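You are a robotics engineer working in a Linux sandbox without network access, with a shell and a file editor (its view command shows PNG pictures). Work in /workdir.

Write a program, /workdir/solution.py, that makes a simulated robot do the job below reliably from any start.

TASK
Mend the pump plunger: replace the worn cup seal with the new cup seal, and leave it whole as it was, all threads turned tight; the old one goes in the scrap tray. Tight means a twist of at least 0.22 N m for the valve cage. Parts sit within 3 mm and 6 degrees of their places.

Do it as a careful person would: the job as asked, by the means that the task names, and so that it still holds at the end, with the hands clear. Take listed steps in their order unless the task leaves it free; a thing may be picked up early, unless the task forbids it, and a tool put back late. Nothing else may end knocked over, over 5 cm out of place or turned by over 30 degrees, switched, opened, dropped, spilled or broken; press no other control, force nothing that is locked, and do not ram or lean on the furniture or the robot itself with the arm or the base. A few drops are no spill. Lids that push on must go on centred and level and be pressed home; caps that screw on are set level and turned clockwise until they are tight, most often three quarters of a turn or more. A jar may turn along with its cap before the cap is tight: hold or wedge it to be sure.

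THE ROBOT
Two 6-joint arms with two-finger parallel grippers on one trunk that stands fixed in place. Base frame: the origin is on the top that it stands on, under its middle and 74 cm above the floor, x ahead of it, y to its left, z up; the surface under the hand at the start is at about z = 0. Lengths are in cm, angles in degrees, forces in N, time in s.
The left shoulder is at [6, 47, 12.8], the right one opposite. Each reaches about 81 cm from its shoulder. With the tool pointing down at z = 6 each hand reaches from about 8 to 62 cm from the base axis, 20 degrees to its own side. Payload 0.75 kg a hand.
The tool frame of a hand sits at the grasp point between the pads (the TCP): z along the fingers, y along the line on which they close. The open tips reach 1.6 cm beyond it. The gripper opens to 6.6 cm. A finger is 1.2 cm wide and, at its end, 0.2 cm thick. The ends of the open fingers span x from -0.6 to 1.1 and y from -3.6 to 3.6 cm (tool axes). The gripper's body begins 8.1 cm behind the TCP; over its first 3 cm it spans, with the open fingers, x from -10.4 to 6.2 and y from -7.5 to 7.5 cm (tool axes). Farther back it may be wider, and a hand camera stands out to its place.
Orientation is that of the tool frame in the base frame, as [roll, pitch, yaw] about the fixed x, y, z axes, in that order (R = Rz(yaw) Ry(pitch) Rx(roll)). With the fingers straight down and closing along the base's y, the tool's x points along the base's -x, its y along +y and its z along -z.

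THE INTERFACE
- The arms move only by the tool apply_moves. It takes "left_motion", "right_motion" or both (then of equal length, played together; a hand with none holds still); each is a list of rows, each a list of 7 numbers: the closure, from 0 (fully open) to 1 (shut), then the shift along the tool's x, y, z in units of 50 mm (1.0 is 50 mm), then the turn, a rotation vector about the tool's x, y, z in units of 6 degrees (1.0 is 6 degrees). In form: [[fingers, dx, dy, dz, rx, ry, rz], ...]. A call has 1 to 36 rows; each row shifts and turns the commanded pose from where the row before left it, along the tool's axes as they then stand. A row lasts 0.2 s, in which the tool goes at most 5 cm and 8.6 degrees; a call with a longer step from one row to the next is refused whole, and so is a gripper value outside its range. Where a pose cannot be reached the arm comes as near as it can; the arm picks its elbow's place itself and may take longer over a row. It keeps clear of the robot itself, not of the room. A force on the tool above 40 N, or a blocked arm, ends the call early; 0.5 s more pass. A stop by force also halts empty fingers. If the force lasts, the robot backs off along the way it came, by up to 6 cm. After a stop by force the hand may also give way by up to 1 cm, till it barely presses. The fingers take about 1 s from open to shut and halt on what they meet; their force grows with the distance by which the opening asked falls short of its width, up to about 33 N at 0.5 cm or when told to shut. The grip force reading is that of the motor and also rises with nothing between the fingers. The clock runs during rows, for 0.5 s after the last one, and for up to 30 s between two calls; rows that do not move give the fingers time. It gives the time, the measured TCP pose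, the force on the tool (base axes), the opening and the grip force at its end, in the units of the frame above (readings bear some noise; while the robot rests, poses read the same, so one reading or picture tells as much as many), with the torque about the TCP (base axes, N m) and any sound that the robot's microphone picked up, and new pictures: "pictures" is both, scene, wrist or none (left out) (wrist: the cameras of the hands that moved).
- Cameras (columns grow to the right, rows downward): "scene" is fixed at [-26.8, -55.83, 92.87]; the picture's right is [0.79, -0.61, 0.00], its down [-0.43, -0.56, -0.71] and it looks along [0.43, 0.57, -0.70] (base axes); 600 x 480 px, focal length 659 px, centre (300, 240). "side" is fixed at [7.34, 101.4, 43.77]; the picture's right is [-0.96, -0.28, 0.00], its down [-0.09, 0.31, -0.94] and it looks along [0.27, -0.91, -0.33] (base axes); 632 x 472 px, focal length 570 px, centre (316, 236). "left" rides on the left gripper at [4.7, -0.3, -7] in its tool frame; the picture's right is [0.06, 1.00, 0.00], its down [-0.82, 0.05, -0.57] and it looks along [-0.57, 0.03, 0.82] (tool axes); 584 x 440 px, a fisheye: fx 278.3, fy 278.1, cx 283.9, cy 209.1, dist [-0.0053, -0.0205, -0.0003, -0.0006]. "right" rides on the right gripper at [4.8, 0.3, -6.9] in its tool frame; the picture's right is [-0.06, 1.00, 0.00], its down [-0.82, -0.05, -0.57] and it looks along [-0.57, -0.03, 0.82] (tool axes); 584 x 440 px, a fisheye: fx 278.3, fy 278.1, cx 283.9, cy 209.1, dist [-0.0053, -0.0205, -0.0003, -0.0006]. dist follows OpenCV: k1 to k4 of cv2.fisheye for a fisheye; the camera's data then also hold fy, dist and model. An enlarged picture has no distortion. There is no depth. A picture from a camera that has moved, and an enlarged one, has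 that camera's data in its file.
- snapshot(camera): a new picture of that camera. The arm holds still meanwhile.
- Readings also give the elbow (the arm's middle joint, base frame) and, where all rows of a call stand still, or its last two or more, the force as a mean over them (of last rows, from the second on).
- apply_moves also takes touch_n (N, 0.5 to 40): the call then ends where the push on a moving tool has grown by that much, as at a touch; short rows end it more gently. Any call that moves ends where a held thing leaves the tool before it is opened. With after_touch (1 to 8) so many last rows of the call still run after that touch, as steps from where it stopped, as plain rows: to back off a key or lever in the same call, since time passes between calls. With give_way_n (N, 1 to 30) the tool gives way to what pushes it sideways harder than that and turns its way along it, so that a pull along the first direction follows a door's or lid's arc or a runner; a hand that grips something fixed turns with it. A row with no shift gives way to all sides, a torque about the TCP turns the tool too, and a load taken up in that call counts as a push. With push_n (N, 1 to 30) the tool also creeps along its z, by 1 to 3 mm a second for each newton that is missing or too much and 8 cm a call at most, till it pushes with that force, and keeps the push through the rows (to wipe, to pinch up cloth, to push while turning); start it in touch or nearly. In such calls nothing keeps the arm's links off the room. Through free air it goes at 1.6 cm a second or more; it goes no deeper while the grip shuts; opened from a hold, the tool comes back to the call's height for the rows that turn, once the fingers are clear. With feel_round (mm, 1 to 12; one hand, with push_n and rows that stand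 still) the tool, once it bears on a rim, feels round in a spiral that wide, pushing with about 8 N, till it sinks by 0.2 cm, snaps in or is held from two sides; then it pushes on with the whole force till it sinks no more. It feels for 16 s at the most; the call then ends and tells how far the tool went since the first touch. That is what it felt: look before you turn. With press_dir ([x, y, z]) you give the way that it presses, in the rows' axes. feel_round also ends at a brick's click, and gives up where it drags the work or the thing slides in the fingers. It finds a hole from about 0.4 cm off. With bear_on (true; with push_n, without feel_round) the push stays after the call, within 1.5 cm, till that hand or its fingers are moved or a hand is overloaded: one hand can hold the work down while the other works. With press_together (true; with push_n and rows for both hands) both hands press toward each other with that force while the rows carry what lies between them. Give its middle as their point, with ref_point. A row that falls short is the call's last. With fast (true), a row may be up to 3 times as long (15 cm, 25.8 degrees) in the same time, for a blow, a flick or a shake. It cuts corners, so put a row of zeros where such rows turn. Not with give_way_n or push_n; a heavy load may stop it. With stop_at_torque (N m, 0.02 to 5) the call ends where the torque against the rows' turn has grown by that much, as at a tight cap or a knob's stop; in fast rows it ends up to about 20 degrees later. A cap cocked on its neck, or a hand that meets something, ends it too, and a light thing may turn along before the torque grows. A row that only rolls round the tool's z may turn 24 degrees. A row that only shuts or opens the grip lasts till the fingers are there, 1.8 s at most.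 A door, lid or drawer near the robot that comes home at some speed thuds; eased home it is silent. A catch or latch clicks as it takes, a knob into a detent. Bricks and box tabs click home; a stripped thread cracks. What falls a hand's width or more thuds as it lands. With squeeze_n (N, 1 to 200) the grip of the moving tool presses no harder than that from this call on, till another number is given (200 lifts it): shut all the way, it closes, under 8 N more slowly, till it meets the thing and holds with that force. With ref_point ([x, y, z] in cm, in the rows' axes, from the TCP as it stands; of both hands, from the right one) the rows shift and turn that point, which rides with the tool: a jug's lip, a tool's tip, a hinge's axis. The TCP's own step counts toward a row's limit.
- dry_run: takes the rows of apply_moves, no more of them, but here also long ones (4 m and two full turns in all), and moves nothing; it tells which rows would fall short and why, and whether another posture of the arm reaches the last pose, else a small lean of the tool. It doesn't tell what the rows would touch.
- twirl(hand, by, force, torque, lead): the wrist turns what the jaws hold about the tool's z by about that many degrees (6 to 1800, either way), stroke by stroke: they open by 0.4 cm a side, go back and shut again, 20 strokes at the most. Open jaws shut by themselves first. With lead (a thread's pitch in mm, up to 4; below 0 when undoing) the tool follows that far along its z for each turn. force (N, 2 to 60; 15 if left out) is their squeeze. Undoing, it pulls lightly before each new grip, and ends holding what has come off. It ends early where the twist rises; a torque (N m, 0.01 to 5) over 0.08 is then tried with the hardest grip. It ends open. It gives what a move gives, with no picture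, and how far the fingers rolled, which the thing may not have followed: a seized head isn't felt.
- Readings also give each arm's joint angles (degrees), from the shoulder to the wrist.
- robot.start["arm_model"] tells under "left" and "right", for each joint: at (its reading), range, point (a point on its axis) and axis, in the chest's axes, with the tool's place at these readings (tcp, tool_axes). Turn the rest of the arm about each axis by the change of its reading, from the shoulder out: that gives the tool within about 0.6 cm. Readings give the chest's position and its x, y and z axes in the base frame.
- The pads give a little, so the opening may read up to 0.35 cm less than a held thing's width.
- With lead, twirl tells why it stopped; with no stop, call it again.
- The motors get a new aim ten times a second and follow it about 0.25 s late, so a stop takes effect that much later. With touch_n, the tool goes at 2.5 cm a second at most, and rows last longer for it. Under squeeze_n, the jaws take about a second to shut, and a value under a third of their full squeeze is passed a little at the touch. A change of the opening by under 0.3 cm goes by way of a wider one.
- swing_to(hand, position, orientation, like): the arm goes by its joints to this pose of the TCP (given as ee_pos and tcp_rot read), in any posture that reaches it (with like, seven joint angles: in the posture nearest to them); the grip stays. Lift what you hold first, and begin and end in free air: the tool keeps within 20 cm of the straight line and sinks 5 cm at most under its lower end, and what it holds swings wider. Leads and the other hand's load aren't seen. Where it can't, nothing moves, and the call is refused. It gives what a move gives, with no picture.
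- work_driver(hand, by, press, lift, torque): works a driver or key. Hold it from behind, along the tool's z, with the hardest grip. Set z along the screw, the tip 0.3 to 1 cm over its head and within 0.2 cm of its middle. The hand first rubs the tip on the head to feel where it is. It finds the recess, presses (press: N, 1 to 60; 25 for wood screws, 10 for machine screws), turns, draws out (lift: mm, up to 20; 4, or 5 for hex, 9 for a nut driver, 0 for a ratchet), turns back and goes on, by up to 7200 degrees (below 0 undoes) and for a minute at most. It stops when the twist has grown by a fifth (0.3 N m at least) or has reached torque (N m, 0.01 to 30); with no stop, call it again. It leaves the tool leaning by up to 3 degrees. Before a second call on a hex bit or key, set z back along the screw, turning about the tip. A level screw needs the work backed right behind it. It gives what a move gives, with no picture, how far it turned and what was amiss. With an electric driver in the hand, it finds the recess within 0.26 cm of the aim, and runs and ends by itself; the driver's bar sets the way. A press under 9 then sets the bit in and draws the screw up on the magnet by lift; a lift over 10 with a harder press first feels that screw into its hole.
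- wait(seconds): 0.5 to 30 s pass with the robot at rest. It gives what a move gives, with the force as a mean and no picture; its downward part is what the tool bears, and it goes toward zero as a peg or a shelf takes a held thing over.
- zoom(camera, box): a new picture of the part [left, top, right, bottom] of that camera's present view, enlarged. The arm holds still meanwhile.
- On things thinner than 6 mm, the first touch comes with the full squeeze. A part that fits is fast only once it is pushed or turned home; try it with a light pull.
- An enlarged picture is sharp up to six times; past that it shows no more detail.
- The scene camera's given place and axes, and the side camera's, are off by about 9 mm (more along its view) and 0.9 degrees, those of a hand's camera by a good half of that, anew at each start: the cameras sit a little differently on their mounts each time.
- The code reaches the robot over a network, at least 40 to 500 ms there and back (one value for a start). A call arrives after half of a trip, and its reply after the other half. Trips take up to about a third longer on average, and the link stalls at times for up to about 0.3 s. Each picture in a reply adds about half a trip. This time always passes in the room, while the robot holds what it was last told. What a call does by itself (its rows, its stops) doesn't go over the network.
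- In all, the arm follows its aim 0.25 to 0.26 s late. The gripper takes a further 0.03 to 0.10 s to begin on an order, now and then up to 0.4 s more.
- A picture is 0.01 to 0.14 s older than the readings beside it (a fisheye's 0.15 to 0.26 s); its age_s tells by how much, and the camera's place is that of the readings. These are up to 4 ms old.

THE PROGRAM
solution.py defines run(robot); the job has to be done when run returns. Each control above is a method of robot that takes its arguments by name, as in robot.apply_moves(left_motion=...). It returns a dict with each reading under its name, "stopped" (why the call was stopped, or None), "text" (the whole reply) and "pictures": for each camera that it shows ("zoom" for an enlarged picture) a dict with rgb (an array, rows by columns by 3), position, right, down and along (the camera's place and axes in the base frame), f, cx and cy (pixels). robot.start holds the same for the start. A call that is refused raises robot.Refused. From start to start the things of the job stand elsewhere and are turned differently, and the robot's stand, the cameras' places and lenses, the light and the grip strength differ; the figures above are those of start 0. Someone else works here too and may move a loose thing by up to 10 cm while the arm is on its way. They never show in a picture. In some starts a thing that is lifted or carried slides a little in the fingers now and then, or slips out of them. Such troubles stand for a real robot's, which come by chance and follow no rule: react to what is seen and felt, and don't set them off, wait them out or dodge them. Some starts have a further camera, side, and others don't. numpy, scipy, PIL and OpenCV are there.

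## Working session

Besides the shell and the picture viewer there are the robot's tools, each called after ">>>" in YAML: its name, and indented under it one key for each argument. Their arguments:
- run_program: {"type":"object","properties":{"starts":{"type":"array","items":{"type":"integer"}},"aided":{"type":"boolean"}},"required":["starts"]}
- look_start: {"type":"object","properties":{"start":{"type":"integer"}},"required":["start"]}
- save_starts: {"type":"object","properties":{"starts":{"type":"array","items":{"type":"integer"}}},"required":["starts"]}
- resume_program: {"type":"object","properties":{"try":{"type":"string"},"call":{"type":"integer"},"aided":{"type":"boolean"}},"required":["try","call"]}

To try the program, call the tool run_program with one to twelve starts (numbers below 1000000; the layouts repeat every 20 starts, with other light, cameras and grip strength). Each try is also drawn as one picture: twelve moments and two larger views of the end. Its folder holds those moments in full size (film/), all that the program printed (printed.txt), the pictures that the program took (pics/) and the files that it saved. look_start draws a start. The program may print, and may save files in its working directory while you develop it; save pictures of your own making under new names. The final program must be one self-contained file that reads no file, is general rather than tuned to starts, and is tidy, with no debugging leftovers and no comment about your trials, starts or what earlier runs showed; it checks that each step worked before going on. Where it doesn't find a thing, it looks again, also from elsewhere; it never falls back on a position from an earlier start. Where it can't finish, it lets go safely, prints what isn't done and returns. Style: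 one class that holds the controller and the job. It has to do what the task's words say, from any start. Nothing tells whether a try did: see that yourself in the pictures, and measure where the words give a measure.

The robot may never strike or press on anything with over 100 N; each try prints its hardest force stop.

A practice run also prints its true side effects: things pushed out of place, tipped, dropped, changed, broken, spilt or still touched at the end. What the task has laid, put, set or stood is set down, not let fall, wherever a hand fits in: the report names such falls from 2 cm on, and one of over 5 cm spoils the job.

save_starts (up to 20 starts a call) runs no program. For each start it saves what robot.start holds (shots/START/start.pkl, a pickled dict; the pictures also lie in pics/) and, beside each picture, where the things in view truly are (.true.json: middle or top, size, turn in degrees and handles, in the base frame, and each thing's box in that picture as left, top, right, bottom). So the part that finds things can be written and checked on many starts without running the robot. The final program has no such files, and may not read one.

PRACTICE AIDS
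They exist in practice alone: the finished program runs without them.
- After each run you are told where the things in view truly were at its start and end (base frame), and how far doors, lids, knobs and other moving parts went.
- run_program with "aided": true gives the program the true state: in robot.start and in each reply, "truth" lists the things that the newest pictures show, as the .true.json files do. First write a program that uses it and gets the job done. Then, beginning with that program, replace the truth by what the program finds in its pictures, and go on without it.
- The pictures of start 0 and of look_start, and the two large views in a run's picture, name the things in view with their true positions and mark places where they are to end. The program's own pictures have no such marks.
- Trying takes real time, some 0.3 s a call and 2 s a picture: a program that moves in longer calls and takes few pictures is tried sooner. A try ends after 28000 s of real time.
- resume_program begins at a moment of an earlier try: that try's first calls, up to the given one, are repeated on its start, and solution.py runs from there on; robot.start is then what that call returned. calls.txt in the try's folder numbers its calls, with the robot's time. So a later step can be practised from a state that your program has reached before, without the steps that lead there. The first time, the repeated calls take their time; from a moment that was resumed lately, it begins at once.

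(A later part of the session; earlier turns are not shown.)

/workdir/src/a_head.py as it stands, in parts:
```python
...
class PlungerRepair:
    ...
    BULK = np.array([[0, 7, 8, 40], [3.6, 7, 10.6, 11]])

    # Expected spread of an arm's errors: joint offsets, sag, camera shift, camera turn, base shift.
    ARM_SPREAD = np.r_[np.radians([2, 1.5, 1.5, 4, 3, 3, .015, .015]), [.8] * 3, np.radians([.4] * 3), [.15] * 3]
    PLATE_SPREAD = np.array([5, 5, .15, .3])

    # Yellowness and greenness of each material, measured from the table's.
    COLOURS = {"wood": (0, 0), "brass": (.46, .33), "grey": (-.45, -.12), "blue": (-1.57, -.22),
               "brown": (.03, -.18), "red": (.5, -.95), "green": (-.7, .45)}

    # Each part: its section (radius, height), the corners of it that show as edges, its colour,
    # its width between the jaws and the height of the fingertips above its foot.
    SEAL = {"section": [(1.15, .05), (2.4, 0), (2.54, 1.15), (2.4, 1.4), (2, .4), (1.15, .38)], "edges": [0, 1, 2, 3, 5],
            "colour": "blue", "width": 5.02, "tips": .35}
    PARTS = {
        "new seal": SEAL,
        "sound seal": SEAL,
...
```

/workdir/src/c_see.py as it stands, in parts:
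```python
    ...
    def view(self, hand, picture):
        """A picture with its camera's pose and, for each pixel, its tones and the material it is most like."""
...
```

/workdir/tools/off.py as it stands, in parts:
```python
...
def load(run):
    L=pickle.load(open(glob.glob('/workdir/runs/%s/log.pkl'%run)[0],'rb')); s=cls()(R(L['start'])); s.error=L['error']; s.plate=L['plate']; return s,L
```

```bash
cd /workdir; cat src/d_parts.py src/e_room.py
```

```text
    # ---- seeing the parts and the tray ----

    def size(self, name):
        """A part's radius and height."""
        return np.max(self.PARTS[name]["section"], 0)

    def hull(self, name, pose):
        """Points all round a part."""
        return self.carry(pose, np.vstack([self.circle(radius, height, 12) for radius, height in self.PARTS[name]["section"]]))

    def on_stem(self, pose):
        return np.linalg.norm((pose - self.plate)[:2, 3]) < .8 and pose[2, 2] > .9 and pose[2, 3] < self.STEM_TOP

    def part_outline(self, view, name):
        """A function that gives the edges of a part that show in this view at a pose."""
        part = self.PARTS[name]
        section = np.array(part["section"])
        solid = cv2.fillPoly(np.zeros((400, 150), np.uint8), [np.round(section * 50 + [0, 10]).astype(np.int32)], 1)
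        solid = cv2.erode(solid, np.ones((3, 3)))
        # Rubber shows no inner edges worth the name, so a seal is known by its silhouette alone.
        tone = np.array({"blue": (0, -1, 0), "brown": (-.7, 0, -.7)}.get(part["colour"], (0, 0, 0)))
        steps = np.arange(-5 if tone.any() else .1, 5, .1)[:, None]
        rings = np.vstack([self.circle(radius, height, int(18 * radius)) for radius, height in section[part["edges"]]])

        def outline(pose):
            eye = self.carry(np.linalg.inv(pose), view["pose"][:3, 3])
            sense = np.sign(eye[2] - rings[:, 2:]) * np.sign(np.linalg.norm(rings[:, :2], axis=1, keepdims=True) - 1.3)
            edges = [np.hstack([rings, np.cross(self.UP, rings), sense * tone])]
            if name == self.CAGE and pose[2, 2] > .7:
                edges.append(self.polygon(self.circle(self.HEX, self.size(name)[1], 6), 8))
            for low, high in zip(section, section[1:]):
                if min(low[0], high[0]) > 1.8 and high[1] > low[1] + .5 and np.hypot(*eye[:2]) > 3 * low[0]:
                    for side in (1, -1):
                        angle = np.arctan2(eye[1], eye[0]) + side * np.arccos(low[0] / np.hypot(*eye[:2]))
                        ends = [[radius * np.cos(angle), radius * np.sin(angle), height] for radius, height in (low, high)]
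                        edges.append(self.polygon(ends[::side], 3, tone, closed=False))
            edges = np.vstack(edges)
            rays = eye - edges[:, :3]
            passed = edges[:, None, :3] + (rays / np.linalg.norm(rays, axis=1)[:, None])[:, None] * steps
            rows = np.clip(passed[..., 2] * 50 + 10.5, 0, 399).astype(int)
            columns = np.minimum(np.hypot(passed[..., 0], passed[..., 1]) * 50 + .5, 149).astype(int)
            edges = edges[~solid[rows, columns].any(1)]
            points = self.carry(pose, edges[:, :3])
            foot = self.plate[:3, 3]
            behind_stem = self.hidden(points - foot, view["pose"][:3, 3] - foot, [(1.03, self.SEATS[0], self.STEM_TOP - .3)])
            return edges[~behind_stem & ~self.behind_fingers(view, points)]

        return outline

    def fit_part(self, view, name, guesses, stiffness, enough=2.0):
        """The best fit of a part from these guesses, or None if none has its edges and its colour."""
        outline, view = self.part_outline(view, name), dict(view, image=view["tones"])
        colour, best, least = self.coloured(view, self.PARTS[name]["colour"]), None, .55
        for guess in guesses:
            pose, _, share = self.fit(view, outline, guess, stiffness, (30, 15, 8, 4, 3))
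            corners = np.clip(self.project(view, self.hull(name, pose)), -999, 1999).astype(np.int32)
            inside = cv2.fillConvexPoly(np.zeros_like(colour), cv2.convexHull(corners), 1)
            if share > least and (inside & colour).sum() > .15 * inside.sum():
                best, least = pose, share
            if least > enough:
                break
        return best

    def resting_poses(self, view, name, middle):
        """The ways in which a part seen in the direction of this point may lie on the table."""
        radius, height = self.size(name)
        eye = view["pose"][:3, 3]
        attitudes = [(0, yaw) for yaw in ((0, 20, 40) if name == self.CAGE else (0,))]
        attitudes += [(90, yaw) for yaw in range(0, 180, 20)]
        if name != "pressure ring":
            attitudes += [(180, 0)] + [(90, yaw) for yaw in range(180, 360, 20)]
        poses = []
        for tilt, yaw in attitudes:
            axes = Rotation.from_euler("yz", [tilt, yaw], degrees=True).as_matrix()
            level = radius if tilt == 90 else height / 2
            centre = eye + (middle - eye) * (eye[2] - level) / (eye[2] - middle[2])
            poses.append(self.pose(centre - axes[:, 2] * height / 2, axes))
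        return poses

    def spot_part(self, hand, name):
        """Looks over the table for a part from where the hand is; True if it was found."""
        radius, height = self.size(name)
        colour = self.PARTS[name]["colour"]
        wide = self.look(hand)
        spots = list(self.patches(wide, colour, radius + .3, min(height, 3) * .6)[:6])
        if name in self.place:
            spots.sort(key=lambda spot: np.linalg.norm(spot[:2] - self.place[name][:2, 3]) > 4)
        alike = [self.carry(pose, self.UP * self.size(other)[1] / 2) for other, pose in self.place.items()
                 if other != name and self.PARTS[other]["colour"] == colour]
        for spot in spots:
            ray = spot - wide["pose"][:3, 3]
            if any(np.linalg.norm(np.cross(middle - spot, ray)) < 1.8 * np.linalg.norm(ray) for middle in alike):
                continue
            view = self.look_at(hand, spot + self.circle(1.5 + max(radius, height * .7), 0, 8), 6)
            pose = self.fit_part(view, name, self.resting_poses(view, name, spot), self.stiffness([1, 1, .4], [5, 5, 15]), .9)
            if pose is not None and not self.on_stem(pose):
                self.place[name] = pose
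                return True
        return False

    def check_part(self, hand, name, *guesses):
        """Looks whether a part is at one of these poses, and notes just where it is."""
        view = self.look_at(hand, np.vstack([self.hull(name, guess) for guess in guesses]), 25)
        pose = self.fit_part(view, name, guesses, self.stiffness(.3, [1.5, 1.5, 10]), .85)
        if pose is None or min(np.linalg.norm((pose - guess)[:3, 3]) for guess in guesses) > 1:
            return False
        self.place[name] = pose
        return True

    def check_hold(self, hand):
        """Measures how the part sits in the fingers; False if it has left them."""
        name, hold = self.held[hand]
        if self.state[hand + "_opening"] < self.SHUT + .25:
            return False
        view = self.look_at(hand, self.hull(name, self.tool(hand) @ hold), 35)
        slides = [self.pose()] + [self.pose([x, 0, .3], self.turn([0, pitch, 0])) for pitch in (0, .25, -.25) for x in (0, .5, -.5)]
        guesses = [view["tool"] @ slide @ hold for slide in slides]
        pose = self.fit_part(view, name, guesses, self.stiffness(.4, 4), .8)
        if pose is not None:
            self.held[hand] = name, np.linalg.inv(view["tool"]) @ pose
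        return pose is not None

    def tray_rim(self, count):
        """Points along the straight parts of the tray's rim."""
        corners = np.array([[1, 1, 1], [-1, 1, 1], [-1, -1, 1], [1, -1, 1]]) * self.TRAY
        edges = self.polygon(corners, count, (0, 0, -1))
        return edges[cdist(edges[:, :3], corners).min(1) > .9]

    def spot_tray(self, hand):
        """Looks for the scrap tray from where the hand is; True if it was found."""
        rim, view = self.tray_rim(24), self.look(hand)
        view = dict(view, image=view["tones"])

        def outline(pose):
            eye = self.carry(np.linalg.inv(pose), view["pose"][:3, 3])
            edges = rim.copy()
            edges[np.cross(rim[:, 3:6], eye - rim[:, :3])[:, 2] < 0, 2] = .1
            return edges[~self.behind_hand(view, self.carry(pose, edges[:, :3]))]

        guesses = [self.pose([*spot[:2], 0], self.turn(self.UP * yaw))
                   for spot in self.patches(view, "red", 6, 1.5)[:2] for yaw in np.radians(range(0, 180, 20))]
        best, most = None, .4 * len(rim)
        for guess in guesses + [self.tray] * (self.tray is not None):
            pose, _, share = self.fit(view, outline, guess, self.stiffness([3, 3, .15], [.3, .3, 30]), (25, 12, 6, 3))
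            edges = outline(pose)
            found = share * self.framed(view, self.project(view, self.carry(pose, edges[:, :3]))).sum()
            if share > .75 and found > most:
                best, most = pose, found
        if best is not None:
            self.tray = self.levelled(best, 0)
        return best is not None

    def in_tray(self, name):
        middle = self.carry(np.linalg.inv(self.tray) @ self.place[name], self.UP * self.size(name)[1] / 2)
        return (np.abs(middle) < self.TRAY - [2, 2, .6]).all()

    # ---- room to move: obstacles are posts of x, y and height ----

    def map_fixtures(self, views):
        """Notes what stands about: space is free where a camera saw the table through it."""
        levels = np.array([0, 3, 6, 9, 13, 17, 22, 27])
        free = np.zeros((len(levels), *self.grid(0).shape[:2]), bool)
        for view in map(self.posed, views):
            table = cv2.morphologyEx(1 - self.coloured(view, "grey", "brown"), cv2.MORPH_OPEN, np.ones((3, 3)))
            _, labels, stats, _ = cv2.connectedComponentsWithStats(table, connectivity=4)
            table = cv2.morphologyEx(table & (stats[labels, cv2.CC_STAT_AREA] > 4000), cv2.MORPH_CLOSE, np.ones((17, 17)))
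            free |= [self.seen_through(view, table, self.grid(level)) > .5 for level in levels]
        free[-1] = True
        posts = self.grid(0)
        posts[..., 2] = cv2.morphologyEx(levels[free.argmax(0)].astype(np.uint8), cv2.MORPH_OPEN, np.ones((3, 3)))
        self.fixtures = posts[(posts[..., 2] > 0) & (np.linalg.norm(posts[..., :2] - self.plate[:2, 3], axis=2) > 9)]

    def obstacles(self, but=None):
        posts = [self.fixtures]
        if self.plate is not None:
            plunger = [self.plate_outline()[::3, :3], self.circle(3.5, 2.4, 12), self.circle(1, self.STEM_TOP, 6)]
            posts.append(self.carry(self.plate, np.vstack(plunger)))
        if self.tray is not None:
            posts.append(self.carry(self.tray, self.tray_rim(12)[:, :3]))
        return np.vstack(posts + [self.hull(name, pose) for name, pose in self.place.items() if name != but])

    def free_spot(self, *hands):
        """A place on the table near the plunger with room for a part and for these hands to reach it."""
        spots = self.grid(0).reshape(-1, 3)
        spots = spots[(spots[:, 0] > 6) & (np.abs(spots[:, 1]) < 40)]
        for hand in hands:
            spots = spots[np.abs(self.distance(hand, spots) - 39.5) < 16.5]
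        posts = self.obstacles()
        room = (cdist(spots[:, :2], posts[:, :2]) - np.interp(posts[:, 2], *self.BULK)).min(1)
        room[(np.abs(self.carry(np.linalg.inv(self.tray), spots)) < self.TRAY).all(1)] = -9
        far = np.linalg.norm(spots - self.plate[:3, 3], axis=1) + .5 * np.maximum(self.distance(hands[0], spots), 42)
        return spots[(8 * np.minimum(room, 3) - far).argmax()]

    def clearance(self, tool, posts):
        """How near the open gripper comes to the posts or the table as it moves in to this pose."""
        fingers = [[x + lean * back, side * (self.SPAN / 2 + thick * (.2 + .48 * back)), self.TIP - back] for back in range(9)
                   for x, lean in ((-.15, -.33), (.9, .2)) for side in (1, -1) for thick in (0, 1)]
        body = [[x, y, z] for x in np.arange(-10.4, 6.3, 1.66) for y in np.arange(-7.5, 7.6, 1.5) for z in (-7.5, -14)
                if abs(y) < 3.1 or abs(x) < 4]
        points = self.carry(tool, fingers + body + [[5.5, y, -6] for y in (-2, 0, 2)])
        over = np.maximum(points[:, 2:] - posts[:, 2], 0)
        return min(np.hypot(cdist(points[:, :2], posts[:, :2]), over).min(initial=9), points[len(fingers):, 2].min())

    def travel(self, hand, goal):
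        """Moves to a pose by the lowest arc that clears everything on the way."""
        start, posts = self.tool(hand), self.obstacles()
        path = np.array([start] + self.line(hand, start, goal, 2.5))
        apart = cdist(path[:, :2, 3], posts[:, :2]) - 1.5
        below = self.TIP - np.interp(apart, *self.BULK[::-1], right=99)
        if hand in self.held:
            load = self.hull(*self.held[hand])
            below[apart < max(np.hypot(*load[:, :2].T).max() + 1, 3.6)] = max(load[:, 2].max(), self.TIP)
        heights = np.maximum((posts[:, 2] + below).max(1, initial=0) + 1.5, path[:, 2, 3])
        for _ in range(len(path) ** 2):
            heights[1:-1] = np.maximum(heights[1:-1], (heights[:-2] + heights[2:]) / 2)
        path[:, 2, 3] = heights
        arc = list(path[int(heights[0] < start[2, 3] + .3):])
        return self.go(hand, *arc, *[goal] * int(heights[-1] > goal[2, 3]), pace=3.0)

    def hover(self, hand, position, twist=0.0):
        return self.travel(hand, self.downward(hand, self.in_reach(hand, np.asarray(position, float)), twist))

    def own_side(self, hand, position):
        """A position given for the left hand, mirrored for the right."""
        return np.multiply(position, [1, np.sign(self.shoulder(hand)[1]), 1])

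    def withdraw(self, hand):
        self.hover(hand, self.own_side(hand, [22, 33, 33]))

    def use(self, hand):
        """Gives the middle of the table to this hand."""
        if self.working == self.other(hand):
            self.withdraw(self.working)
        self.working = hand

    # ---- searching ----

    def search(self, spot, hands, what):
        """Looks from one place after another until spot(hand) finds the thing."""
        for x, y, twist in ((20, 18, 0), (24, 4, 0), (33, 20, 0), (22, 14, 100), (22, 14, -100), (30, 38, 0), (6, 22, 0)):
            for hand in hands:
                self.use(hand)
                self.hover(hand, self.own_side(hand, [x, y, 31]), twist)
                if spot(hand):
                    return
        raise RuntimeError(f"the {what} is nowhere to be seen")

    def spot_plate(self, hand):
        axes, yaws = (np.eye(3), (0, 45, 90, 135)) if self.plate is None else (self.plate[:3, :3], (0,))
        return any(self.sight_plate(hand, self.pose([*spot[:2], 0], axes), yaws)
                   for spot in self.patches(self.look(hand), "green", 6, 1)[:3])

    def calibrate_hand(self, hand):
        """Views the fingertips and the base plate in several postures; gives wide views taken on the way."""
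        self.search(lambda _: self.sight_fingers(hand) and self.spot_plate(hand), [hand], "plunger's base plate")
        views = [self.look(hand)]
        above = self.plate[:3, 3] - 3 * self.outward(hand, self.plate[:3, 3])
        for position, twist in ((above + 30 * self.UP, 0), (above + 23 * self.UP, 110), (None, -110)):
            if position is not None:
                self.hover(hand, position)
            self.roll(hand, twist - self.twist(hand, self.tool(hand)))
            views.append(self.look(hand))
            if not self.sight_plate(hand, self.plate):
                self.spot_plate(hand)
        self.roll(hand, 110)
        self.set_fingers(hand, 4.6)
        self.sight_fingers(hand)
        self.set_fingers(hand, self.SPAN)
        return views

    def survey(self):
        """Calibrates both arms and finds the plunger, its worn seal, the tray, the new seal and the free room."""
        for hand in self.HANDS:
            self.withdraw(hand)
        views = [view for hand in self.HANDS[::-1] for view in self.calibrate_hand(hand)]
        self.map_fixtures(views)
        blue = np.zeros(2)
        for view in map(self.posed, views):
            toward = (view["pose"] - self.plate)[:3, 3] * [1, 1, 0]
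            walls = self.plate[:3, 3] + 2.5 * toward / np.linalg.norm(toward) + np.outer(np.add(self.SEATS[:3:2], .6), self.UP)
            blue += toward @ toward * self.seen_through(view, self.coloured(view, "blue"), walls[None])[0]
        lower, upper = ("worn seal", "sound seal")[::1 if blue[0] <= blue[1] else -1]
        self.seat = dict(zip((lower, "spacer", upper, "pressure ring", self.CAGE), self.SEATS))
        self.place = {name: self.nudged(self.plate, seat * self.UP) for name, seat in self.seat.items()}
        hands = [self.working, self.other(self.working)]
        if not self.spot_tray(self.working):
            self.search(self.spot_tray, hands, "scrap tray")
        self.search(lambda hand: self.spot_part(hand, "new seal"), hands, "new seal")

    def stem_poses(self, name):
        """Where a part may sit on the stem."""
        if name == self.CAGE:
            return [self.nudged(self.plate, (self.seat[name] + rise) * self.UP, np.radians(yaw) * self.UP)
                    for rise in (0, self.THREAD) for yaw in (0, 20, 40)]
        return [self.nudged(self.plate, level * self.UP) for level in np.arange(self.seat[name], self.STEM_TOP - 1, 1.5)]

    def find(self, name):
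        """Finds a part where it was last seen, else on the stem, else anywhere on the table."""
        last = self.place.get(name)
        if last is not None and not self.on_stem(last):
            hand = self.working if self.distance(self.working, last[:3, 3]) < 56 else self.nearest(last[:3, 3])
            self.use(hand)
            for height in (self.size(name)[1] + 8, 24):
                self.hover(hand, [*last[:2, 3], height])
                if self.spot_part(hand, name):
                    return
        hand = self.nearest(self.plate[:3, 3])
        self.use(hand)
        if name in self.seat:
            top = self.CAGE_TOP + self.THREAD if name == self.CAGE else self.STEM_TOP
            self.hover(hand, self.plate[:3, 3] + (top + 3.2) * self.UP)
            if self.check_part(hand, name, *self.stem_poses(name)):
                return
        self.search(lambda looking: self.spot_part(looking, name), [hand, self.other(hand)], name)
```

```bash
cd /workdir; cat src/dev.py; cat tools/build.sh tools/off.py tools/vw.py tools/lg.sh; cat /tmp/t1.py
```

```text
import pickle, time, sys, traceback
np.set_printoptions(precision=2, suppress=True, linewidth=220)


class Spy:
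    def __init__(s, robot, dev):
        s.r = robot; s.d = dev; s.start = robot.start; s.Refused = robot.Refused; s.n = 0; s.truth = robot.start.get('truth')
    def __getattr__(s, name):
        f = getattr(s.r, name)
        def call(**k):
            r = f(**k); s.n += 1
            if r.get('truth'): s.truth = r['truth']
            s.d.calls.append((s.n, name, k, {a: b for a, b in r.items() if a != 'pictures'}, dict(s.d.aim)))
            if name in ('apply_moves', 'twirl', 'swing_to'):
                h = k.get('hand') or ('left' if 'left_motion' in k else 'right')
                old = s.d.state; s.d.state = r; T = s.d.tool(h); e = s.d.gap(s.d.aim[h], s.d.read(h)); s.d.state = old
                s.d.log('   .', name[:5], h[0], 'n%d' % len(k.get(h + '_motion', [])), 't', r['time'], 'p', T[:3, 3], 'tilt', np.degrees(T[:2, 2]), 'lag', e[:3], np.degrees(e[3:]).round(1), 'F', r[h + '_wrist_force'], 'M', r[h + '_moment'], 'op', r[h + '_opening'], r[h + '_grip_force'], 'j6', r[h + '_joint angles'][6], r['stopped'] or '',
                        [l for l in r['text'].split('\n') if not l.startswith(('left', 'right', 'time', 'chest'))] or '')
            return r
        return call


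class Dev(PlungerRepair):
    def __init__(s, robot):
        s.out = open('log.txt', 'w'); s.calls = []; s.views = []; s.spy = Spy(robot, s); s.lastfit = None
        super().__init__(s.spy)
    def log(s, *a):
        print('#%d' % s.spy.n, *a, file=s.out, flush=True)
    def view(s, camera, picture):
        v = super().view(camera, picture); v['n'] = s.spy.n; v['camera'] = camera
        s.views.append(dict({k: x for k, x in v.items() if k != 'image'}, plate=s.plate, truth=s.spy.truth, by=[f.name for f in traceback.extract_stack()[-7:-1]]))
        return v
    def fit(s, view, outline, pose, *a, **k):
        r = super().fit(view, outline, pose, *a, **k); s.lastfit = (view, outline, pose, r); return r
    def record(s, hand, view, angles, pose, information):
        g = s.gap(pose, s.plate if angles is not None else np.eye(4))
        super().record(hand, view, angles, pose, information)
        e = s.error[hand]
        s.log('SIGHT', 'plate' if angles is not None else 'fingers', hand, 'innov', g[:3], np.degrees(g[3:]), 'share %.2f' % s.lastfit[3][2], '| q', np.degrees(e[:6]), 'cam', e[8:11], np.degrees(e[11:14]), 'sh', e[14:], 'plate', s.plate[:3, 3])
    def thing(s, name):
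        return [t for t in s.spy.truth if t['name'] == name]
    def tell(s, *names):
        for n in names:
            for t in s.thing(n): s.log('TRUTH', n, t.get('centre'), 'yaw', t['yaw'], 'tilt', t.get('tilt'), t.get('foot_top_z'))
    def watch(s, p, r=9, cams=('scene', 'side')):
        for c in cams:
            if c in s.spy.start['pictures']:
                v = PlungerRepair.view(s, c, s.spy.start['pictures'][c]); u = s.project(v, np.array(p, float)); k = r * v['f'] / np.linalg.norm(p - v['pose'][:3, 3])
                try: s.spy.zoom(camera=c, box=[int(max(0, x)) for x in (*(u - k), *(u + k))])
                except Exception as e: s.log(e)
    def save(s):
        pickle.dump(dict(calls=s.calls, views=s.views, start=s.spy.start, error=s.error, plate=s.plate, sightings=s.sightings), open('log.pkl', 'wb'))


def run(robot):
    d = Dev(robot)
    try:
        experiment(d)
    except Exception:
        d.log(traceback.format_exc()); print(traceback.format_exc()[-500:])
    finally:
        d.save()
#!/bin/sh
cd /workdir; cat src/[a-h]_*.py src/dev.py "$@" > solution.py; python3 -m py_compile solution.py
import pickle, sys, numpy as np, importlib.util, glob
np.set_printoptions(precision=2, suppress=True, linewidth=220)
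def cls():
    src=''.join(open(f).read() for f in sorted(glob.glob('/workdir/src/[a-h]_*.py'))); ns={}
    open('/tmp/_cls.py','w').write(src)
    exec(compile(src,'/tmp/_cls.py','exec'),ns); return ns['PlungerRepair']
class R:
    def __init__(s,start): s.start=start
    class Refused(Exception): pass
def load(run):
    L=pickle.load(open(glob.glob('/workdir/runs/%s/log.pkl'%run)[0],'rb')); s=cls()(R(L['start'])); s.error=L['error']; s.plate=L['plate']; return s,L
import sys; sys.path.insert(0,'/workdir/tools')
import pickle, glob, cv2, numpy as np
def sheet(out, ims, cols, w, labels=None):
    rows=(len(ims)+cols-1)//cols; S=np.zeros((rows*w,cols*w,3),np.uint8)
    for i,im in enumerate(ims):
        k=w/max(im.shape[:2]); im=cv2.resize(np.ascontiguousarray(im),None,fx=k,fy=k,interpolation=cv2.INTER_AREA if k<1 else cv2.INTER_CUBIC)[:w,:w]
        if labels: cv2.putText(im,str(labels[i]),(3,14),0,.45,(0,0,0),3); cv2.putText(im,str(labels[i]),(3,14),0,.45,(255,255,0),1)
        S[i//cols*w:i//cols*w+im.shape[0], i%cols*w:i%cols*w+im.shape[1]]=im
    cv2.imwrite(out,S[...,::-1])
if __name__=='__main__':
    L=pickle.load(open(glob.glob('/workdir/runs/%s/log.pkl'%sys.argv[1])[0],'rb'))
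    ns=[int(x) for x in sys.argv[4:]]
    V=[v for n in ns for v in L['views'] if v['n']==n]
    sheet('/workdir/pics/v.png',[v['rgb'] for v in V],int(sys.argv[2]),int(sys.argv[3]),[v['n'] for v in V])
#!/bin/sh
# usage: lg.sh RUN [from to]
sed -e 's/ \+/ /g' -e 's/\. apply //' -e 's/\[ /[/g' -e 's/lag \[[^]]*\] \[[^]]*\] //' -e "s/\['stop.*//" -e 's/; the commanded pose is now the measured one//' -e 's/(the readings are from after the stop)//' /workdir/runs/$1/log.txt | awk -F'[# ]' -v a=${2:-0} -v b=${3:-99999} '/^#/{n=$2} n>=a && n<=b'
import sys; sys.path.insert(0,'/workdir/tools')
from off import *; from vw import sheet
import cv2, time
PAL=np.array([(200,170,120),(255,200,0),(128,128,128),(0,0,255),(90,40,10),(255,0,0),(0,160,0)],np.uint8)
ims=[];lab=[]
for st in (0,1,2,3,4,6,8,13):
    s,L=load('007_start%d'%st); tr={t['name']+('' if t['name']!='cup seal' or t['centre'][2]<2 else '2'):t for t in L['start']['truth']}; S=np.array(tr['valve cage']['centre'])*[1,1,0]
    V=[]
    for v in L['views']:
        if v.get('model')=='fisheye':
            s.state=dict(s.state); s.state[v['camera']+'_opening']=v['opening']; V.append(s.view(v['camera'],{k:v[k] for k in ('rgb','position','right','down','along','f','fy','cx','cy','dist','model')}))
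    t=time.time(); s.map_fixtures(V); t=time.time()-t
    tray=s.carry(s.plate,np.array(tr['scrap']['top'])-S); seal=s.carry(s.plate,np.array(tr['cup seal']['centre'])-S) if 'cup seal' in tr else None
    out=[]
    for v in V:
        s.look=lambda h:v; s.tray=None; ok=s.spot_tray(v['hand']); g=s.patches(v,'green',6,1); b=s.patches(v,'blue',2.8,.8)
        def rank(p,x): d=np.linalg.norm(p[:,:2]-x[:2],axis=1); return '%d/%d:%.1f'%(d.argmin(),len(d),d.min()) if len(d) else '-'
        out.append('T%s g%s b%s'%('%.1f'%np.linalg.norm(s.tray[:2,3]-tray[:2]) if ok else '-',rank(g,s.plate[:3,3]),rank(b,seal) if seal is not None else ''))
    v=V[-1]; px=s.project(v,np.array([tray,s.carry(s.plate,[0,5.5,.66]),s.carry(s.plate,[0,-5.5,.66])]))
    print(st,'%.1fs'%t,' | '.join(out),(s.sample(v['tones'],px[None])[0]/[45,70,50]).ravel())
    H=np.zeros((72,105),np.uint8); H[(s.fixtures[:,0]+6).astype(int),(s.fixtures[:,1]+52).astype(int)]=s.fixtures[:,2]*8+30
    ims+=[v['rgb'],PAL[v['material']],np.dstack([H[::-1,::-1]]*3)]; lab+=[st]*3
sheet('/workdir/pics/v.png',ims,6,290,lab)
```

```bash
cd /workdir; cat src/exp4.py; ls runs 2>/dev/null; ls
```

```text
def run(robot):
    rows = [[1.0, -0.0578, 0.0151, -0.3586, -0.0066, -0.2669, -0.0174], [1.0, -0.0144, 0.0098, -0.2426, -0.0039, -0.1414, -0.0117], [1.0, -0.0003, 0.0039, -0.0961, -0.0013, 0.0014, -0.0061], [1.0, -0.0003, 0.0039, -0.0961, -0.0012, 0.0014, -0.006], [1.0, -0.0003, 0.004, -0.0961, -0.0012, 0.0015, -0.0059], [1.0, -0.0003, 0.004, -0.0961, -0.0011, 0.0015, -0.0059], [1.0, -0.0002, 0.0041, -0.0961, -0.001, 0.0015, -0.0058], [1.0, -0.0002, 0.0041, -0.096, -0.0009, 0.0015, -0.0057], [1.0, -0.0002, 0.0042, -0.096, -0.0008, 0.0015, -0.0056], [1.0, -0.0002, 0.0042, -0.096, -0.0008, 0.0015, -0.0055], [1.0, -0.0002, 0.0042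, -0.096, -0.0007, 0.0015, -0.0055], [1.0, -0.0002, 0.0042, -0.096, -0.0006, 0.0015, -0.0055], [1.0, -0.0001, 0.0042, -0.096, -0.0005, 0.0015, -0.0055], [1.0, -0.0001, 0.0042, -0.096, -0.0004, 0.0015, -0.0055], [1.0, -0.0001, 0.0042, -0.096, -0.0004, 0.0014, -0.0056], [1.0, -0.0001, 0.0042, -0.096, -0.0003, 0.0014, -0.0056], [1.0, -0.0001, 0.0042, -0.096, -0.0002, 0.0014, -0.0056], [1.0, -0.0, 0.0042, -0.096, -0.0001, 0.0014, -0.0056], [1.0, -0.0, 0.0043, -0.096, -0.0, 0.0014, -0.0055], [1.0, -0.0, 0.0043, -0.096, 0.0, 0.0014, -0.0055], [1.0, 0.0, 0.0, 0.0, 0.0, 0.0, -0.0]]
    for i in range(0, 14):
        r = robot.apply_moves(right_motion=rows[i:i + 1], pictures='wrist')
        t = [t for t in r['truth'] if t['name'] == 'seal spacer'][0]
        print(r['right_ee_pos'], r['right_wrist_force'], r['right_opening'], t['centre'], t['tilt'], r['stopped'])
        if r['stopped']: break
    try: print(len(open('/workdir/runs/007_start13/log.pkl', 'rb').read()))
    except Exception as e: print(e)

002_start0
003_start0
004_start14
004_start15
004_start7
004_start9
005_start0
005_start13
006_start0
006_start13
007_start0
007_start1
007_start13
007_start2
007_start3
007_start4
007_start6
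007_start8
008_start13
__pycache__
pics
runs
shots
solution.py
src
start0
tools
```

```bash
cd /workdir; cat src/exp3.py; python3 - <<'E'
import pickle
L=pickle.load(open('/workdir/runs/007_start0/log.pkl','rb'))
print(L['start']['truth'])
print(len(L['views']), [ (v['n'],v['by'][-2:],v['rgb'].shape[:2]) for v in L['views']][:70])
E
```

```text
def setup(s):
    S = np.array(s.thing('valve cage')[0]['centre']); S[2] = 0
    s.plate = s.pose(S + [.3, -.3, 0])
    h = min(s.HANDS, key=lambda h: np.linalg.norm(S - s.shoulder(h)))
    for k in s.HANDS: s.go(k, s.downward(k, [24, np.sign(s.shoulder(k)[1]) * 36, 33]))
    for c in ('scene', 'side', 'left', 'right'):
        if c in s.spy.start['pictures']: s.look(c)
    for k in sorted(s.HANDS, key=lambda k: k == h):
        sg = np.sign(s.shoulder(k)[1]); u = s.outward(k, S)
        s.go(k, s.downward(k, [18, sg * 22, 33])); s.look(k)
        s.sight_fingers(k); s.sight_plate(k, rough=True)
        s.go(k, s.downward(k, [20, sg * 8, 32])); s.look(k); s.sight_plate(k, rough=True)
        if k != h: s.go(k, s.downward(k, [24, sg * 36, 33]))
    s.go(h, s.downward(h, S - 2 * u + [0, 0, 22])); s.sight_plate(h, rough=True)
    s.roll(h, 110); s.sight_plate(h, rough=True)
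    s.set_fingers(h, 4.6); s.sight_fingers(h)
    s.roll(h, -220); s.sight_plate(h, rough=True)
    return h

def experiment(s):
    T0 = s.spy.truth
    h = setup(s); S = s.plate[:3, 3]; Z = np.array([0, 0, 1.])
    u = s.outward(h, S)
    ALL = ('valve cage', 'pressure ring', 'cup seal', 'seal spacer', 'worn cup seal')
    def peek(*names):
        s.look_at(h, np.vstack([s.carry(s.tool(h), s.circle(3.5, 0, 8)), s.carry(s.tool(h), s.circle(4, 9, 8))])); s.tell(*names)
    yaw = np.degrees(np.arctan2(s.plate[1, 0], s.plate[0, 0]) - np.arctan2(-u[1], -u[0]))
    tw = (yaw + 160) % 60 - 160
    s.roll(h, tw - s.twist(h))
    g = s.downward(h, S + [0, 0, 19], tw); s.settle(h, g); s.sight_plate(h)
    S = s.plate[:3, 3].copy()
    total = 0
    for i in range(7):
        s.settle(h, s.downward(h, S + (16.3 + total / 1800) * Z, tw), across=.15, along=.25)
        s.set_fingers(h, 0); a = s.twist(h)
        s.roll(h, 150 - s.twist(h), rise=.15); total += s.twist(h) - a
        if total > 1250:
            T = s.tool(h); A = s.aim[h]; s.go(h, s.nudged(T, .8 * Z), pace=.4); rise = s.tool(h)[2, 3] - T[2, 3]
            s.log('PULL', total, rise); peek('valve cage')
            if rise > .35: break
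            s.send(h, [A, A])
        s.set_fingers(h, 4.6); s.roll(h, -300); tw = s.twist(h)
    things = [(np.array(t['centre'])[:2], 9 if 'seal' in t['name'] else 13) for t in T0 if t['name'] in ('cup seal', 'scrap') and 'centre' in t] + [(S[:2], 14)]
    def spot():
        G = np.array([[x, y] for x in np.arange(10, S[0] - 1) for y in range(-36, 37)], float)
        r = np.linalg.norm(G - s.shoulder(h)[:2], axis=1); ok = (r > 22) & (r < 52)
        for c, d in things: ok &= np.linalg.norm(G - c, axis=1) > d
        if not ok.any():
            G = np.array([[x, y] for x in np.arange(10, S[0] + 8) for y in range(-36, 37)], float)
            r = np.linalg.norm(G - s.shoulder(h)[:2], axis=1); ok = (r > 18) & (r < 54)
            for c, d in things: ok &= np.linalg.norm(G - c, axis=1) > d - 1
        G = G[ok]; p = G[np.linalg.norm(G - (S - 14 * u)[:2], axis=1).argmin()]; things.append((p, 9))
        return np.r_[p, 0]
    def at(P, z, pad=.3, tw=0): return s.downward(h, P + z * Z, tw) @ s.pose([-pad, 0, 0])
    def lift(z, pace=.5):
        T = s.tool(h); s.go(h, s.downward(h, np.r_[T[:2, 3], z], s.twist(h)), pace=pace)
    parts = [('valve cage', 9.2, 5.5), ('pressure ring', 7.2, 1.25), ('cup seal', 6.8, .35), ('seal spacer', 4.2, 1.4), ('worn cup seal', 3.8, .35)]
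    spots = {}
    for name, seat, tip in parts:
        s.log('=== OFF', name); pad = 0 if name == 'valve cage' else .3; hz = tip + 1.6
        if name != 'valve cage':
            s.grip[h] = 0
            s.go(h, at(P, 16), at(S, 16)); peek(name)
            s.go(h, at(S, seat + hz + 1.2), pace=1.2); s.settle(h, at(S, seat + hz), along=.15); peek(name)
            s.set_fingers(h, 0); peek(name); hz = s.tool(h)[2, 3] - seat
        lift(13.8 + hz); peek(*ALL)
        if name == 'valve cage': s.roll(h, -150)
        P = spots[name] = spot()
        s.go(h, at(P, 14 + hz, pad), at(P, 1.5 + hz, pad)); peek(name)
        s.go(h, at(P, hz - .2, pad), pace=.4); s.set_fingers(h, 6.6); peek(name)
        lift(hz + 5, 1.2); peek(name)
    s.go(h, at(S - 12 * u, 12)); s.look_at(h, s.carry(s.plate, np.vstack([s.circle(3, 2, 8), s.circle(2, 12.5, 8)])))
    s.go(h, at(S - 12 * u, 17), at(S - 3 * u, 17)); s.look_at(h, s.carry(s.plate, np.vstack([s.circle(3, 2, 8), s.circle(2, 12.5, 8)]))); s.watch(S + 8 * Z, 6)
    for name, seat, tip in parts[::-1]:
        s.log('=== ON', name); pad = 0 if name == 'valve cage' else .3; hz = tip + 1.6; P = spots[name]
        s.go(h, at(P, 17, pad), at(P, hz + 4, pad)); peek(name)
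        s.go(h, at(P, hz + 1.2, pad), pace=1.2); s.settle(h, at(P, hz, pad), along=.15)
        s.set_fingers(h, 0); peek(name); hz = s.tool(h)[2, 3]
        lift(hz + 3, 1); peek(name)
        s.go(h, at(P, 14.5 + hz, pad), at(S, 14.5 + hz, pad)); s.settle(h, at(S, 13 + hz, pad)); peek(name)
        for z in (11, 9.5, 8, 6.5, 5):
            if z > seat + .8: s.go(h, at(S, z + hz, pad), pace=.4)
        s.go(h, at(S, seat + hz - .2 + (.8 if name == 'valve cage' else 0), pad), pace=.4); peek(name)
        s.set_fingers(h, 6.6); peek(name); lift(17 if name != 'valve cage' else 22, 1.5); peek(name)
    s.tell(*ALL)
[{'name': 'cup seal', 'centre': [21.4, 27.6, 0.7], 'size': [5.2, 5.1, 1.4], 'yaw': 76.0, 'tilt': 0, 'foot_top_z': [0.0, 1.4]}, {'name': 'seal spacer', 'centre': [30.5, 5.0, 5.5], 'size': [4.8, 4.6, 2.6], 'yaw': -90.0, 'tilt': 0, 'foot_top_z': [4.2, 6.8]}, {'name': 'cup seal', 'centre': [30.5, 5.0, 7.5], 'size': [5.2, 5.1, 1.4], 'yaw': -90.0, 'tilt': 0, 'foot_top_z': [6.8, 8.2]}, {'name': 'pressure ring', 'centre': [30.5, 5.0, 8.2], 'size': [3.9, 3.8, 2.0], 'yaw': -90.0, 'tilt': 0, 'foot_top_z': [7.2, 9.2]}, {'name': 'valve cage', 'centre': [30.5, 5.0, 12.7], 'size': [3.9, 3.8, 7.1], 'yaw': -90.0, 'tilt': 0, 'foot_top_z': [9.2, 16.3]}, {'name': 'worn cup seal', 'centre': [30.5, 5.0, 4.5], 'size': [5.2, 5.1, 1.4], 'yaw': -90.0, 'tilt': 0, 'foot_top_z': [3.8, 5.2]}, {'name': 'scrap', 'top': [19.2, -11.8, 0.4], 'size': [12.4, 9.4], 'yaw': -83.0}]
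89 [(3, ['setup', 'look'], (480, 600)), (4, ['setup', 'look'], (472, 632)), (5, ['setup', 'look'], (440, 584)), (6, ['setup', 'look'], (440, 584)), (8, ['setup', 'look'], (440, 584)), (9, ['sight_fingers', 'look_at'], (584, 584)), (10, ['sight_plate', 'look_at'], (584, 584)), (12, ['setup', 'look'], (440, 584)), (13, ['sight_plate', 'look_at'], (584, 584)), (16, ['setup', 'look'], (440, 584)), (17, ['sight_fingers', 'look_at'], (584, 584)), (18, ['sight_plate', 'look_at'], (584, 584)), (20, ['setup', 'look'], (440, 584)), (21, ['sight_plate', 'look_at'], (584, 584)), (23, ['sight_plate', 'look_at'], (584, 584)), (25, ['sight_plate', 'look_at'], (584, 584)), (27, ['sight_fingers', 'look_at'], (584, 584)), (29, ['sight_plate', 'look_at'], (584, 584)), (34, ['sight_plate', 'look_at'], (584, 584)), (56, ['peek', 'look_at'], (584, 584)), (58, ['peek', 'look_at'], (584, 584)), (61, ['peek', 'look_at'], (584, 584)), (64, ['peek', 'look_at'], (584, 584)), (66, ['peek', 'look_at'], (584, 584)), (68, ['peek', 'look_at'], (584, 584)), (74, ['peek', 'look_at'], (584, 584)), (76, ['peek', 'look_at'], (584, 584)), (78, ['peek', 'look_at'], (584, 584)), (80, ['peek', 'look_at'], (584, 584)), (83, ['peek', 'look_at'], (584, 584)), (85, ['peek', 'look_at'], (584, 584)), (87, ['peek', 'look_at'], (584, 584)), (90, ['peek', 'look_at'], (584, 584)), (92, ['peek', 'look_at'], (584, 584)), (94, ['peek', 'look_at'], (584, 584)), (96, ['peek', 'look_at'], (584, 584)), (99, ['peek', 'look_at'], (584, 584)), (101, ['peek', 'look_at'], (584, 584)), (103, ['peek', 'look_at'], (584, 584)), (108, ['peek', 'look_at'], (584, 584)), (110, ['peek', 'look_at'], (584, 584)), (112, ['peek', 'look_at'], (584, 584)), (114, ['peek', 'look_at'], (584, 584)), (117, ['peek', 'look_at'], (584, 584)), (119, ['peek',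 'look_at'], (584, 584)), (121, ['peek', 'look_at'], (584, 584)), (124, ['peek', 'look_at'], (584, 584)), (126, ['peek', 'look_at'], (584, 584)), (128, ['peek', 'look_at'], (584, 584)), (130, ['peek', 'look_at'], (584, 584)), (133, ['peek', 'look_at'], (584, 584)), (135, ['peek', 'look_at'], (584, 584)), (137, ['experiment', 'look_at'], (584, 584)), (139, ['experiment', 'look_at'], (584, 584)), (143, ['peek', 'look_at'], (584, 584)), (149, ['peek', 'look_at'], (584, 584)), (151, ['peek', 'look_at'], (584, 584)), (159, ['peek', 'look_at'], (584, 584)), (166, ['peek', 'look_at'], (584, 584)), (168, ['peek', 'look_at'], (584, 584)), (170, ['peek', 'look_at'], (584, 584)), (172, ['peek', 'look_at'], (584, 584)), (176, ['peek', 'look_at'], (584, 584)), (178, ['peek', 'look_at'], (584, 584)), (186, ['peek', 'look_at'], (584, 584)), (192, ['peek', 'look_at'], (584, 584)), (194, ['peek', 'look_at'], (584, 584)), (196, ['peek', 'look_at'], (584, 584)), (198, ['peek', 'look_at'], (584, 584)), (202, ['peek', 'look_at'], (584, 584))]
```

View /workdir/start0/pics/000_scene.png

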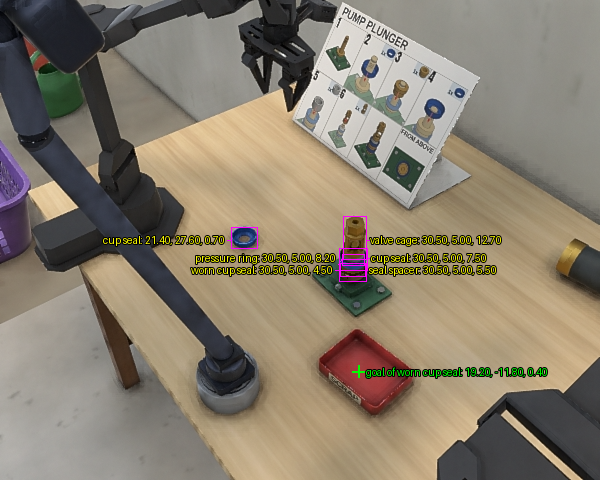

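```bash
cd /workdir; sed -i 's/"green": (-.7, .45)/"green": (-.48, .44)/' src/a_head.py; python3 tools/vw.py 007_start8 3 584 5 6 8 12 16 20
```

```text
(no output)
```

View /workdir/pics/v.png

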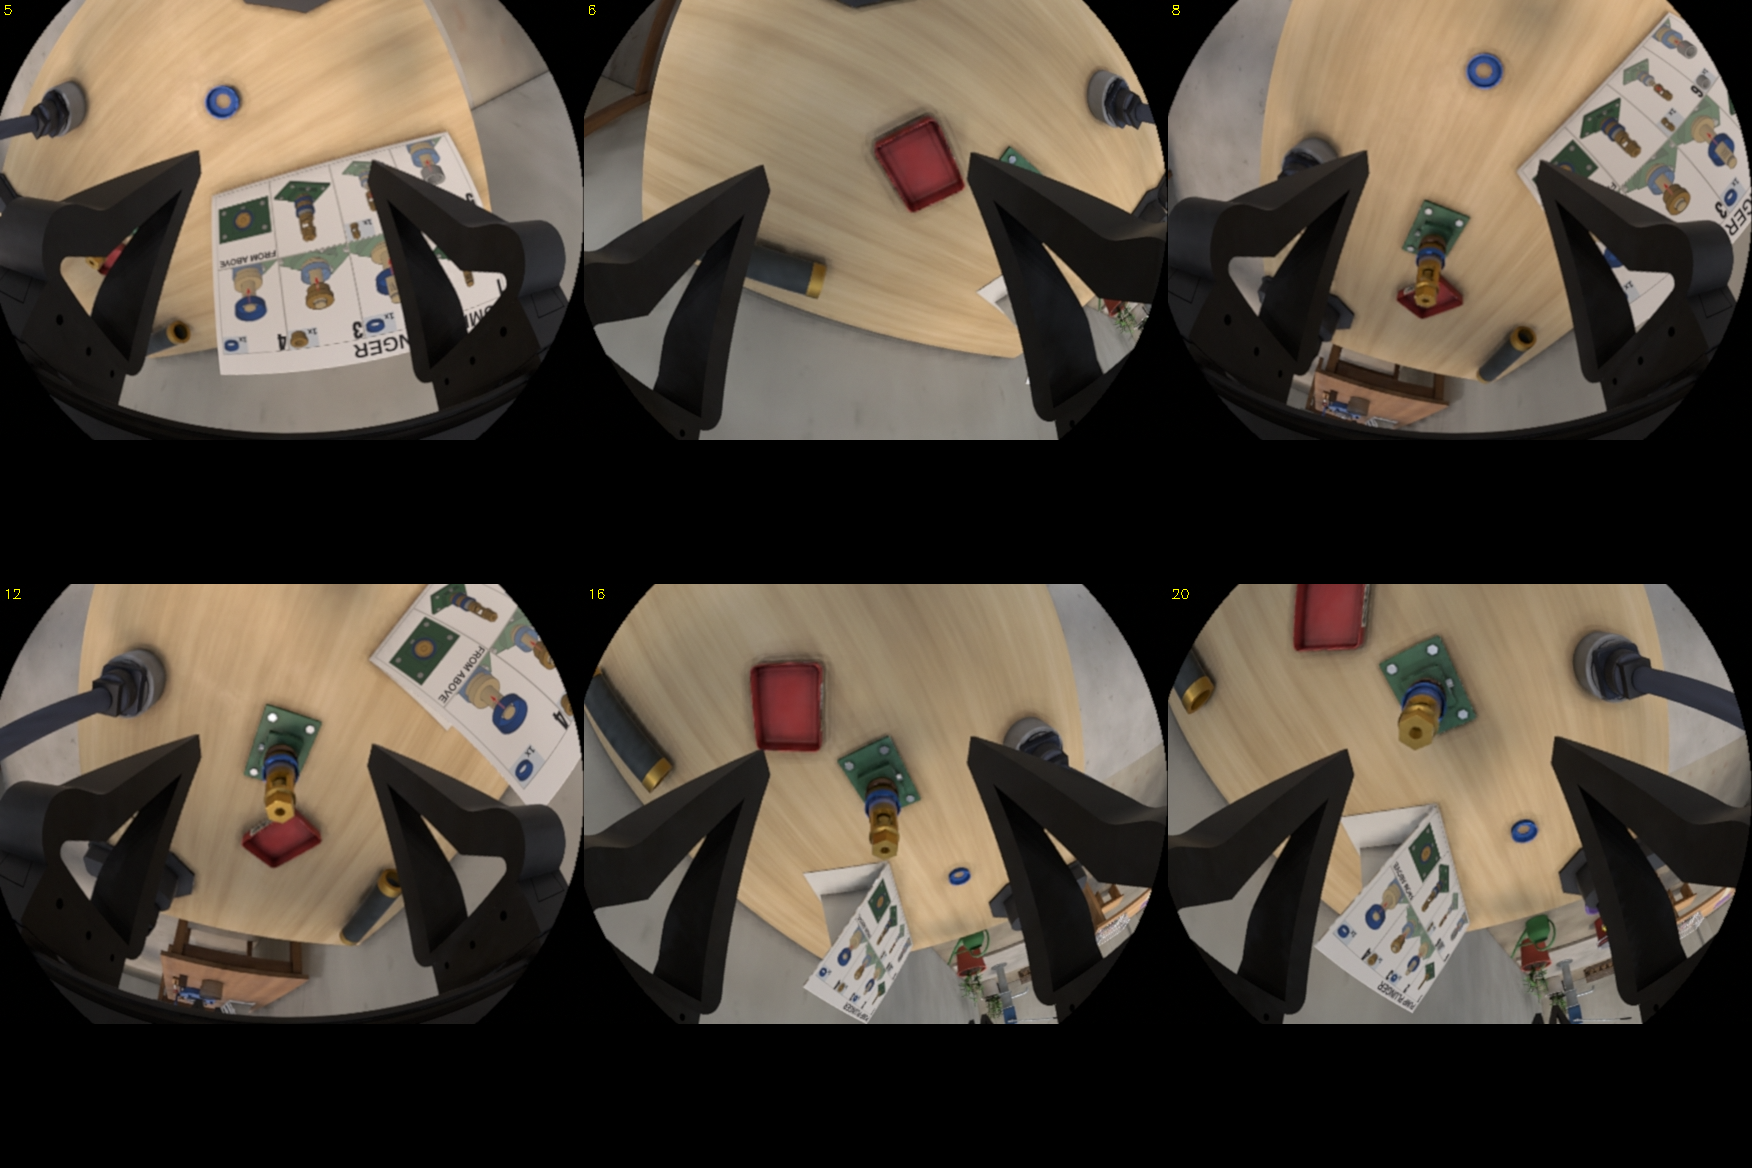

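```bash
cd /workdir; cat > /tmp/t2.py <<'E'
import sys; sys.path.insert(0,'/workdir/tools')
from off import *; from vw import sheet
import cv2, time, pickle
keep={}
for st in (0,1,2,3,4,6,8,13):
    s,L=load('007_start%d'%st)
    V=[]
    for v in L['views']:
        if v.get('model')=='fisheye':
            s.state=dict(s.state); s.state[v['camera']+'_opening']=v['opening']; V.append(s.view(v['camera'],{k:v[k] for k in ('rgb','position','right','down','along','f','fy','cx','cy','dist','model')}))
    for v in V[2::2]:
        t=v['tones']/[45,70,50]
        f=np.vstack([t[200:215,150:165].reshape(-1,3),t[200:215,410:425].reshape(-1,3),t[300:330,100:125].reshape(-1,3),t[230:250,90:110].reshape(-1,3)])
        print(st,v['hand'],'wood',s.wood[v['hand']],'finger',np.percentile(f,[5,50,95],axis=0).T.ravel())
E
python3 /tmp/t2.py
```

```text
0 right wood [5.31 0.37 0.1 ] finger [-2.02 -1.62 -0.26 -0.28 -0.2  -0.14 -0.14 -0.09 -0.06]
0 left wood [5.22 0.36 0.11] finger [-1.81 -1.63 -1.3  -0.33 -0.28 -0.15 -0.12 -0.08 -0.03]
1 right wood [5.08 0.37 0.11] finger [-2.01 -1.27  0.08 -0.3  -0.21 -0.14 -0.12 -0.07 -0.04]
1 left wood [5.04 0.37 0.08] finger [-2.1  -1.77 -1.5  -0.35 -0.28 -0.22 -0.13 -0.08 -0.02]
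2 right wood [5.12 0.35 0.1 ] finger [-2.42 -1.64 -1.32 -0.26 -0.18 -0.07 -0.2  -0.07 -0.03]
2 left wood [5.31 0.42 0.09] finger [-2.24 -1.66 -0.14 -0.27 -0.18 -0.01 -0.13 -0.07 -0.01]
3 right wood [5.27 0.39 0.09] finger [-2.52 -1.94 -1.48 -0.26 -0.19 -0.15 -0.13 -0.08 -0.02]
3 left wood [5.23 0.31 0.1 ] finger [-1.8  -1.48 -0.44 -0.3  -0.24 -0.06 -0.12 -0.07  0.02]
4 right wood [4.99 0.46 0.14] finger [-1.85 -1.48 -1.31 -0.27 -0.19 -0.12 -0.14 -0.08 -0.04]
4 left wood [5.15 0.46 0.15] finger [-2.44 -2.02 -1.21 -0.48 -0.28 -0.13 -0.17 -0.09 -0.02]
6 left wood [5.37 0.32 0.07] finger [-2.04 -1.63  0.   -0.29 -0.2   0.   -0.11 -0.06  0.01]
6 right wood [5.06 0.39 0.09] finger [-1.82 -1.37  0.04 -0.29 -0.24 -0.16 -0.12 -0.08 -0.03]
8 left wood [5.14 0.43 0.08] finger [-2.43 -1.82 -1.54 -0.39 -0.28 -0.21 -0.14 -0.09 -0.02]
8 right wood [4.99 0.34 0.1 ] finger [-1.99 -1.87 -1.41 -0.29 -0.23 -0.19 -0.13 -0.08 -0.02]
13 left wood [5.27 0.41 0.14] finger [-2.15 -1.57 -1.32 -0.37 -0.29 -0.23 -0.13 -0.09 -0.03]
13 right wood [5.3  0.45 0.11] finger [-2.47 -1.67 -1.48 -0.26 -0.18 -0.07 -0.27 -0.08 -0.04]
```

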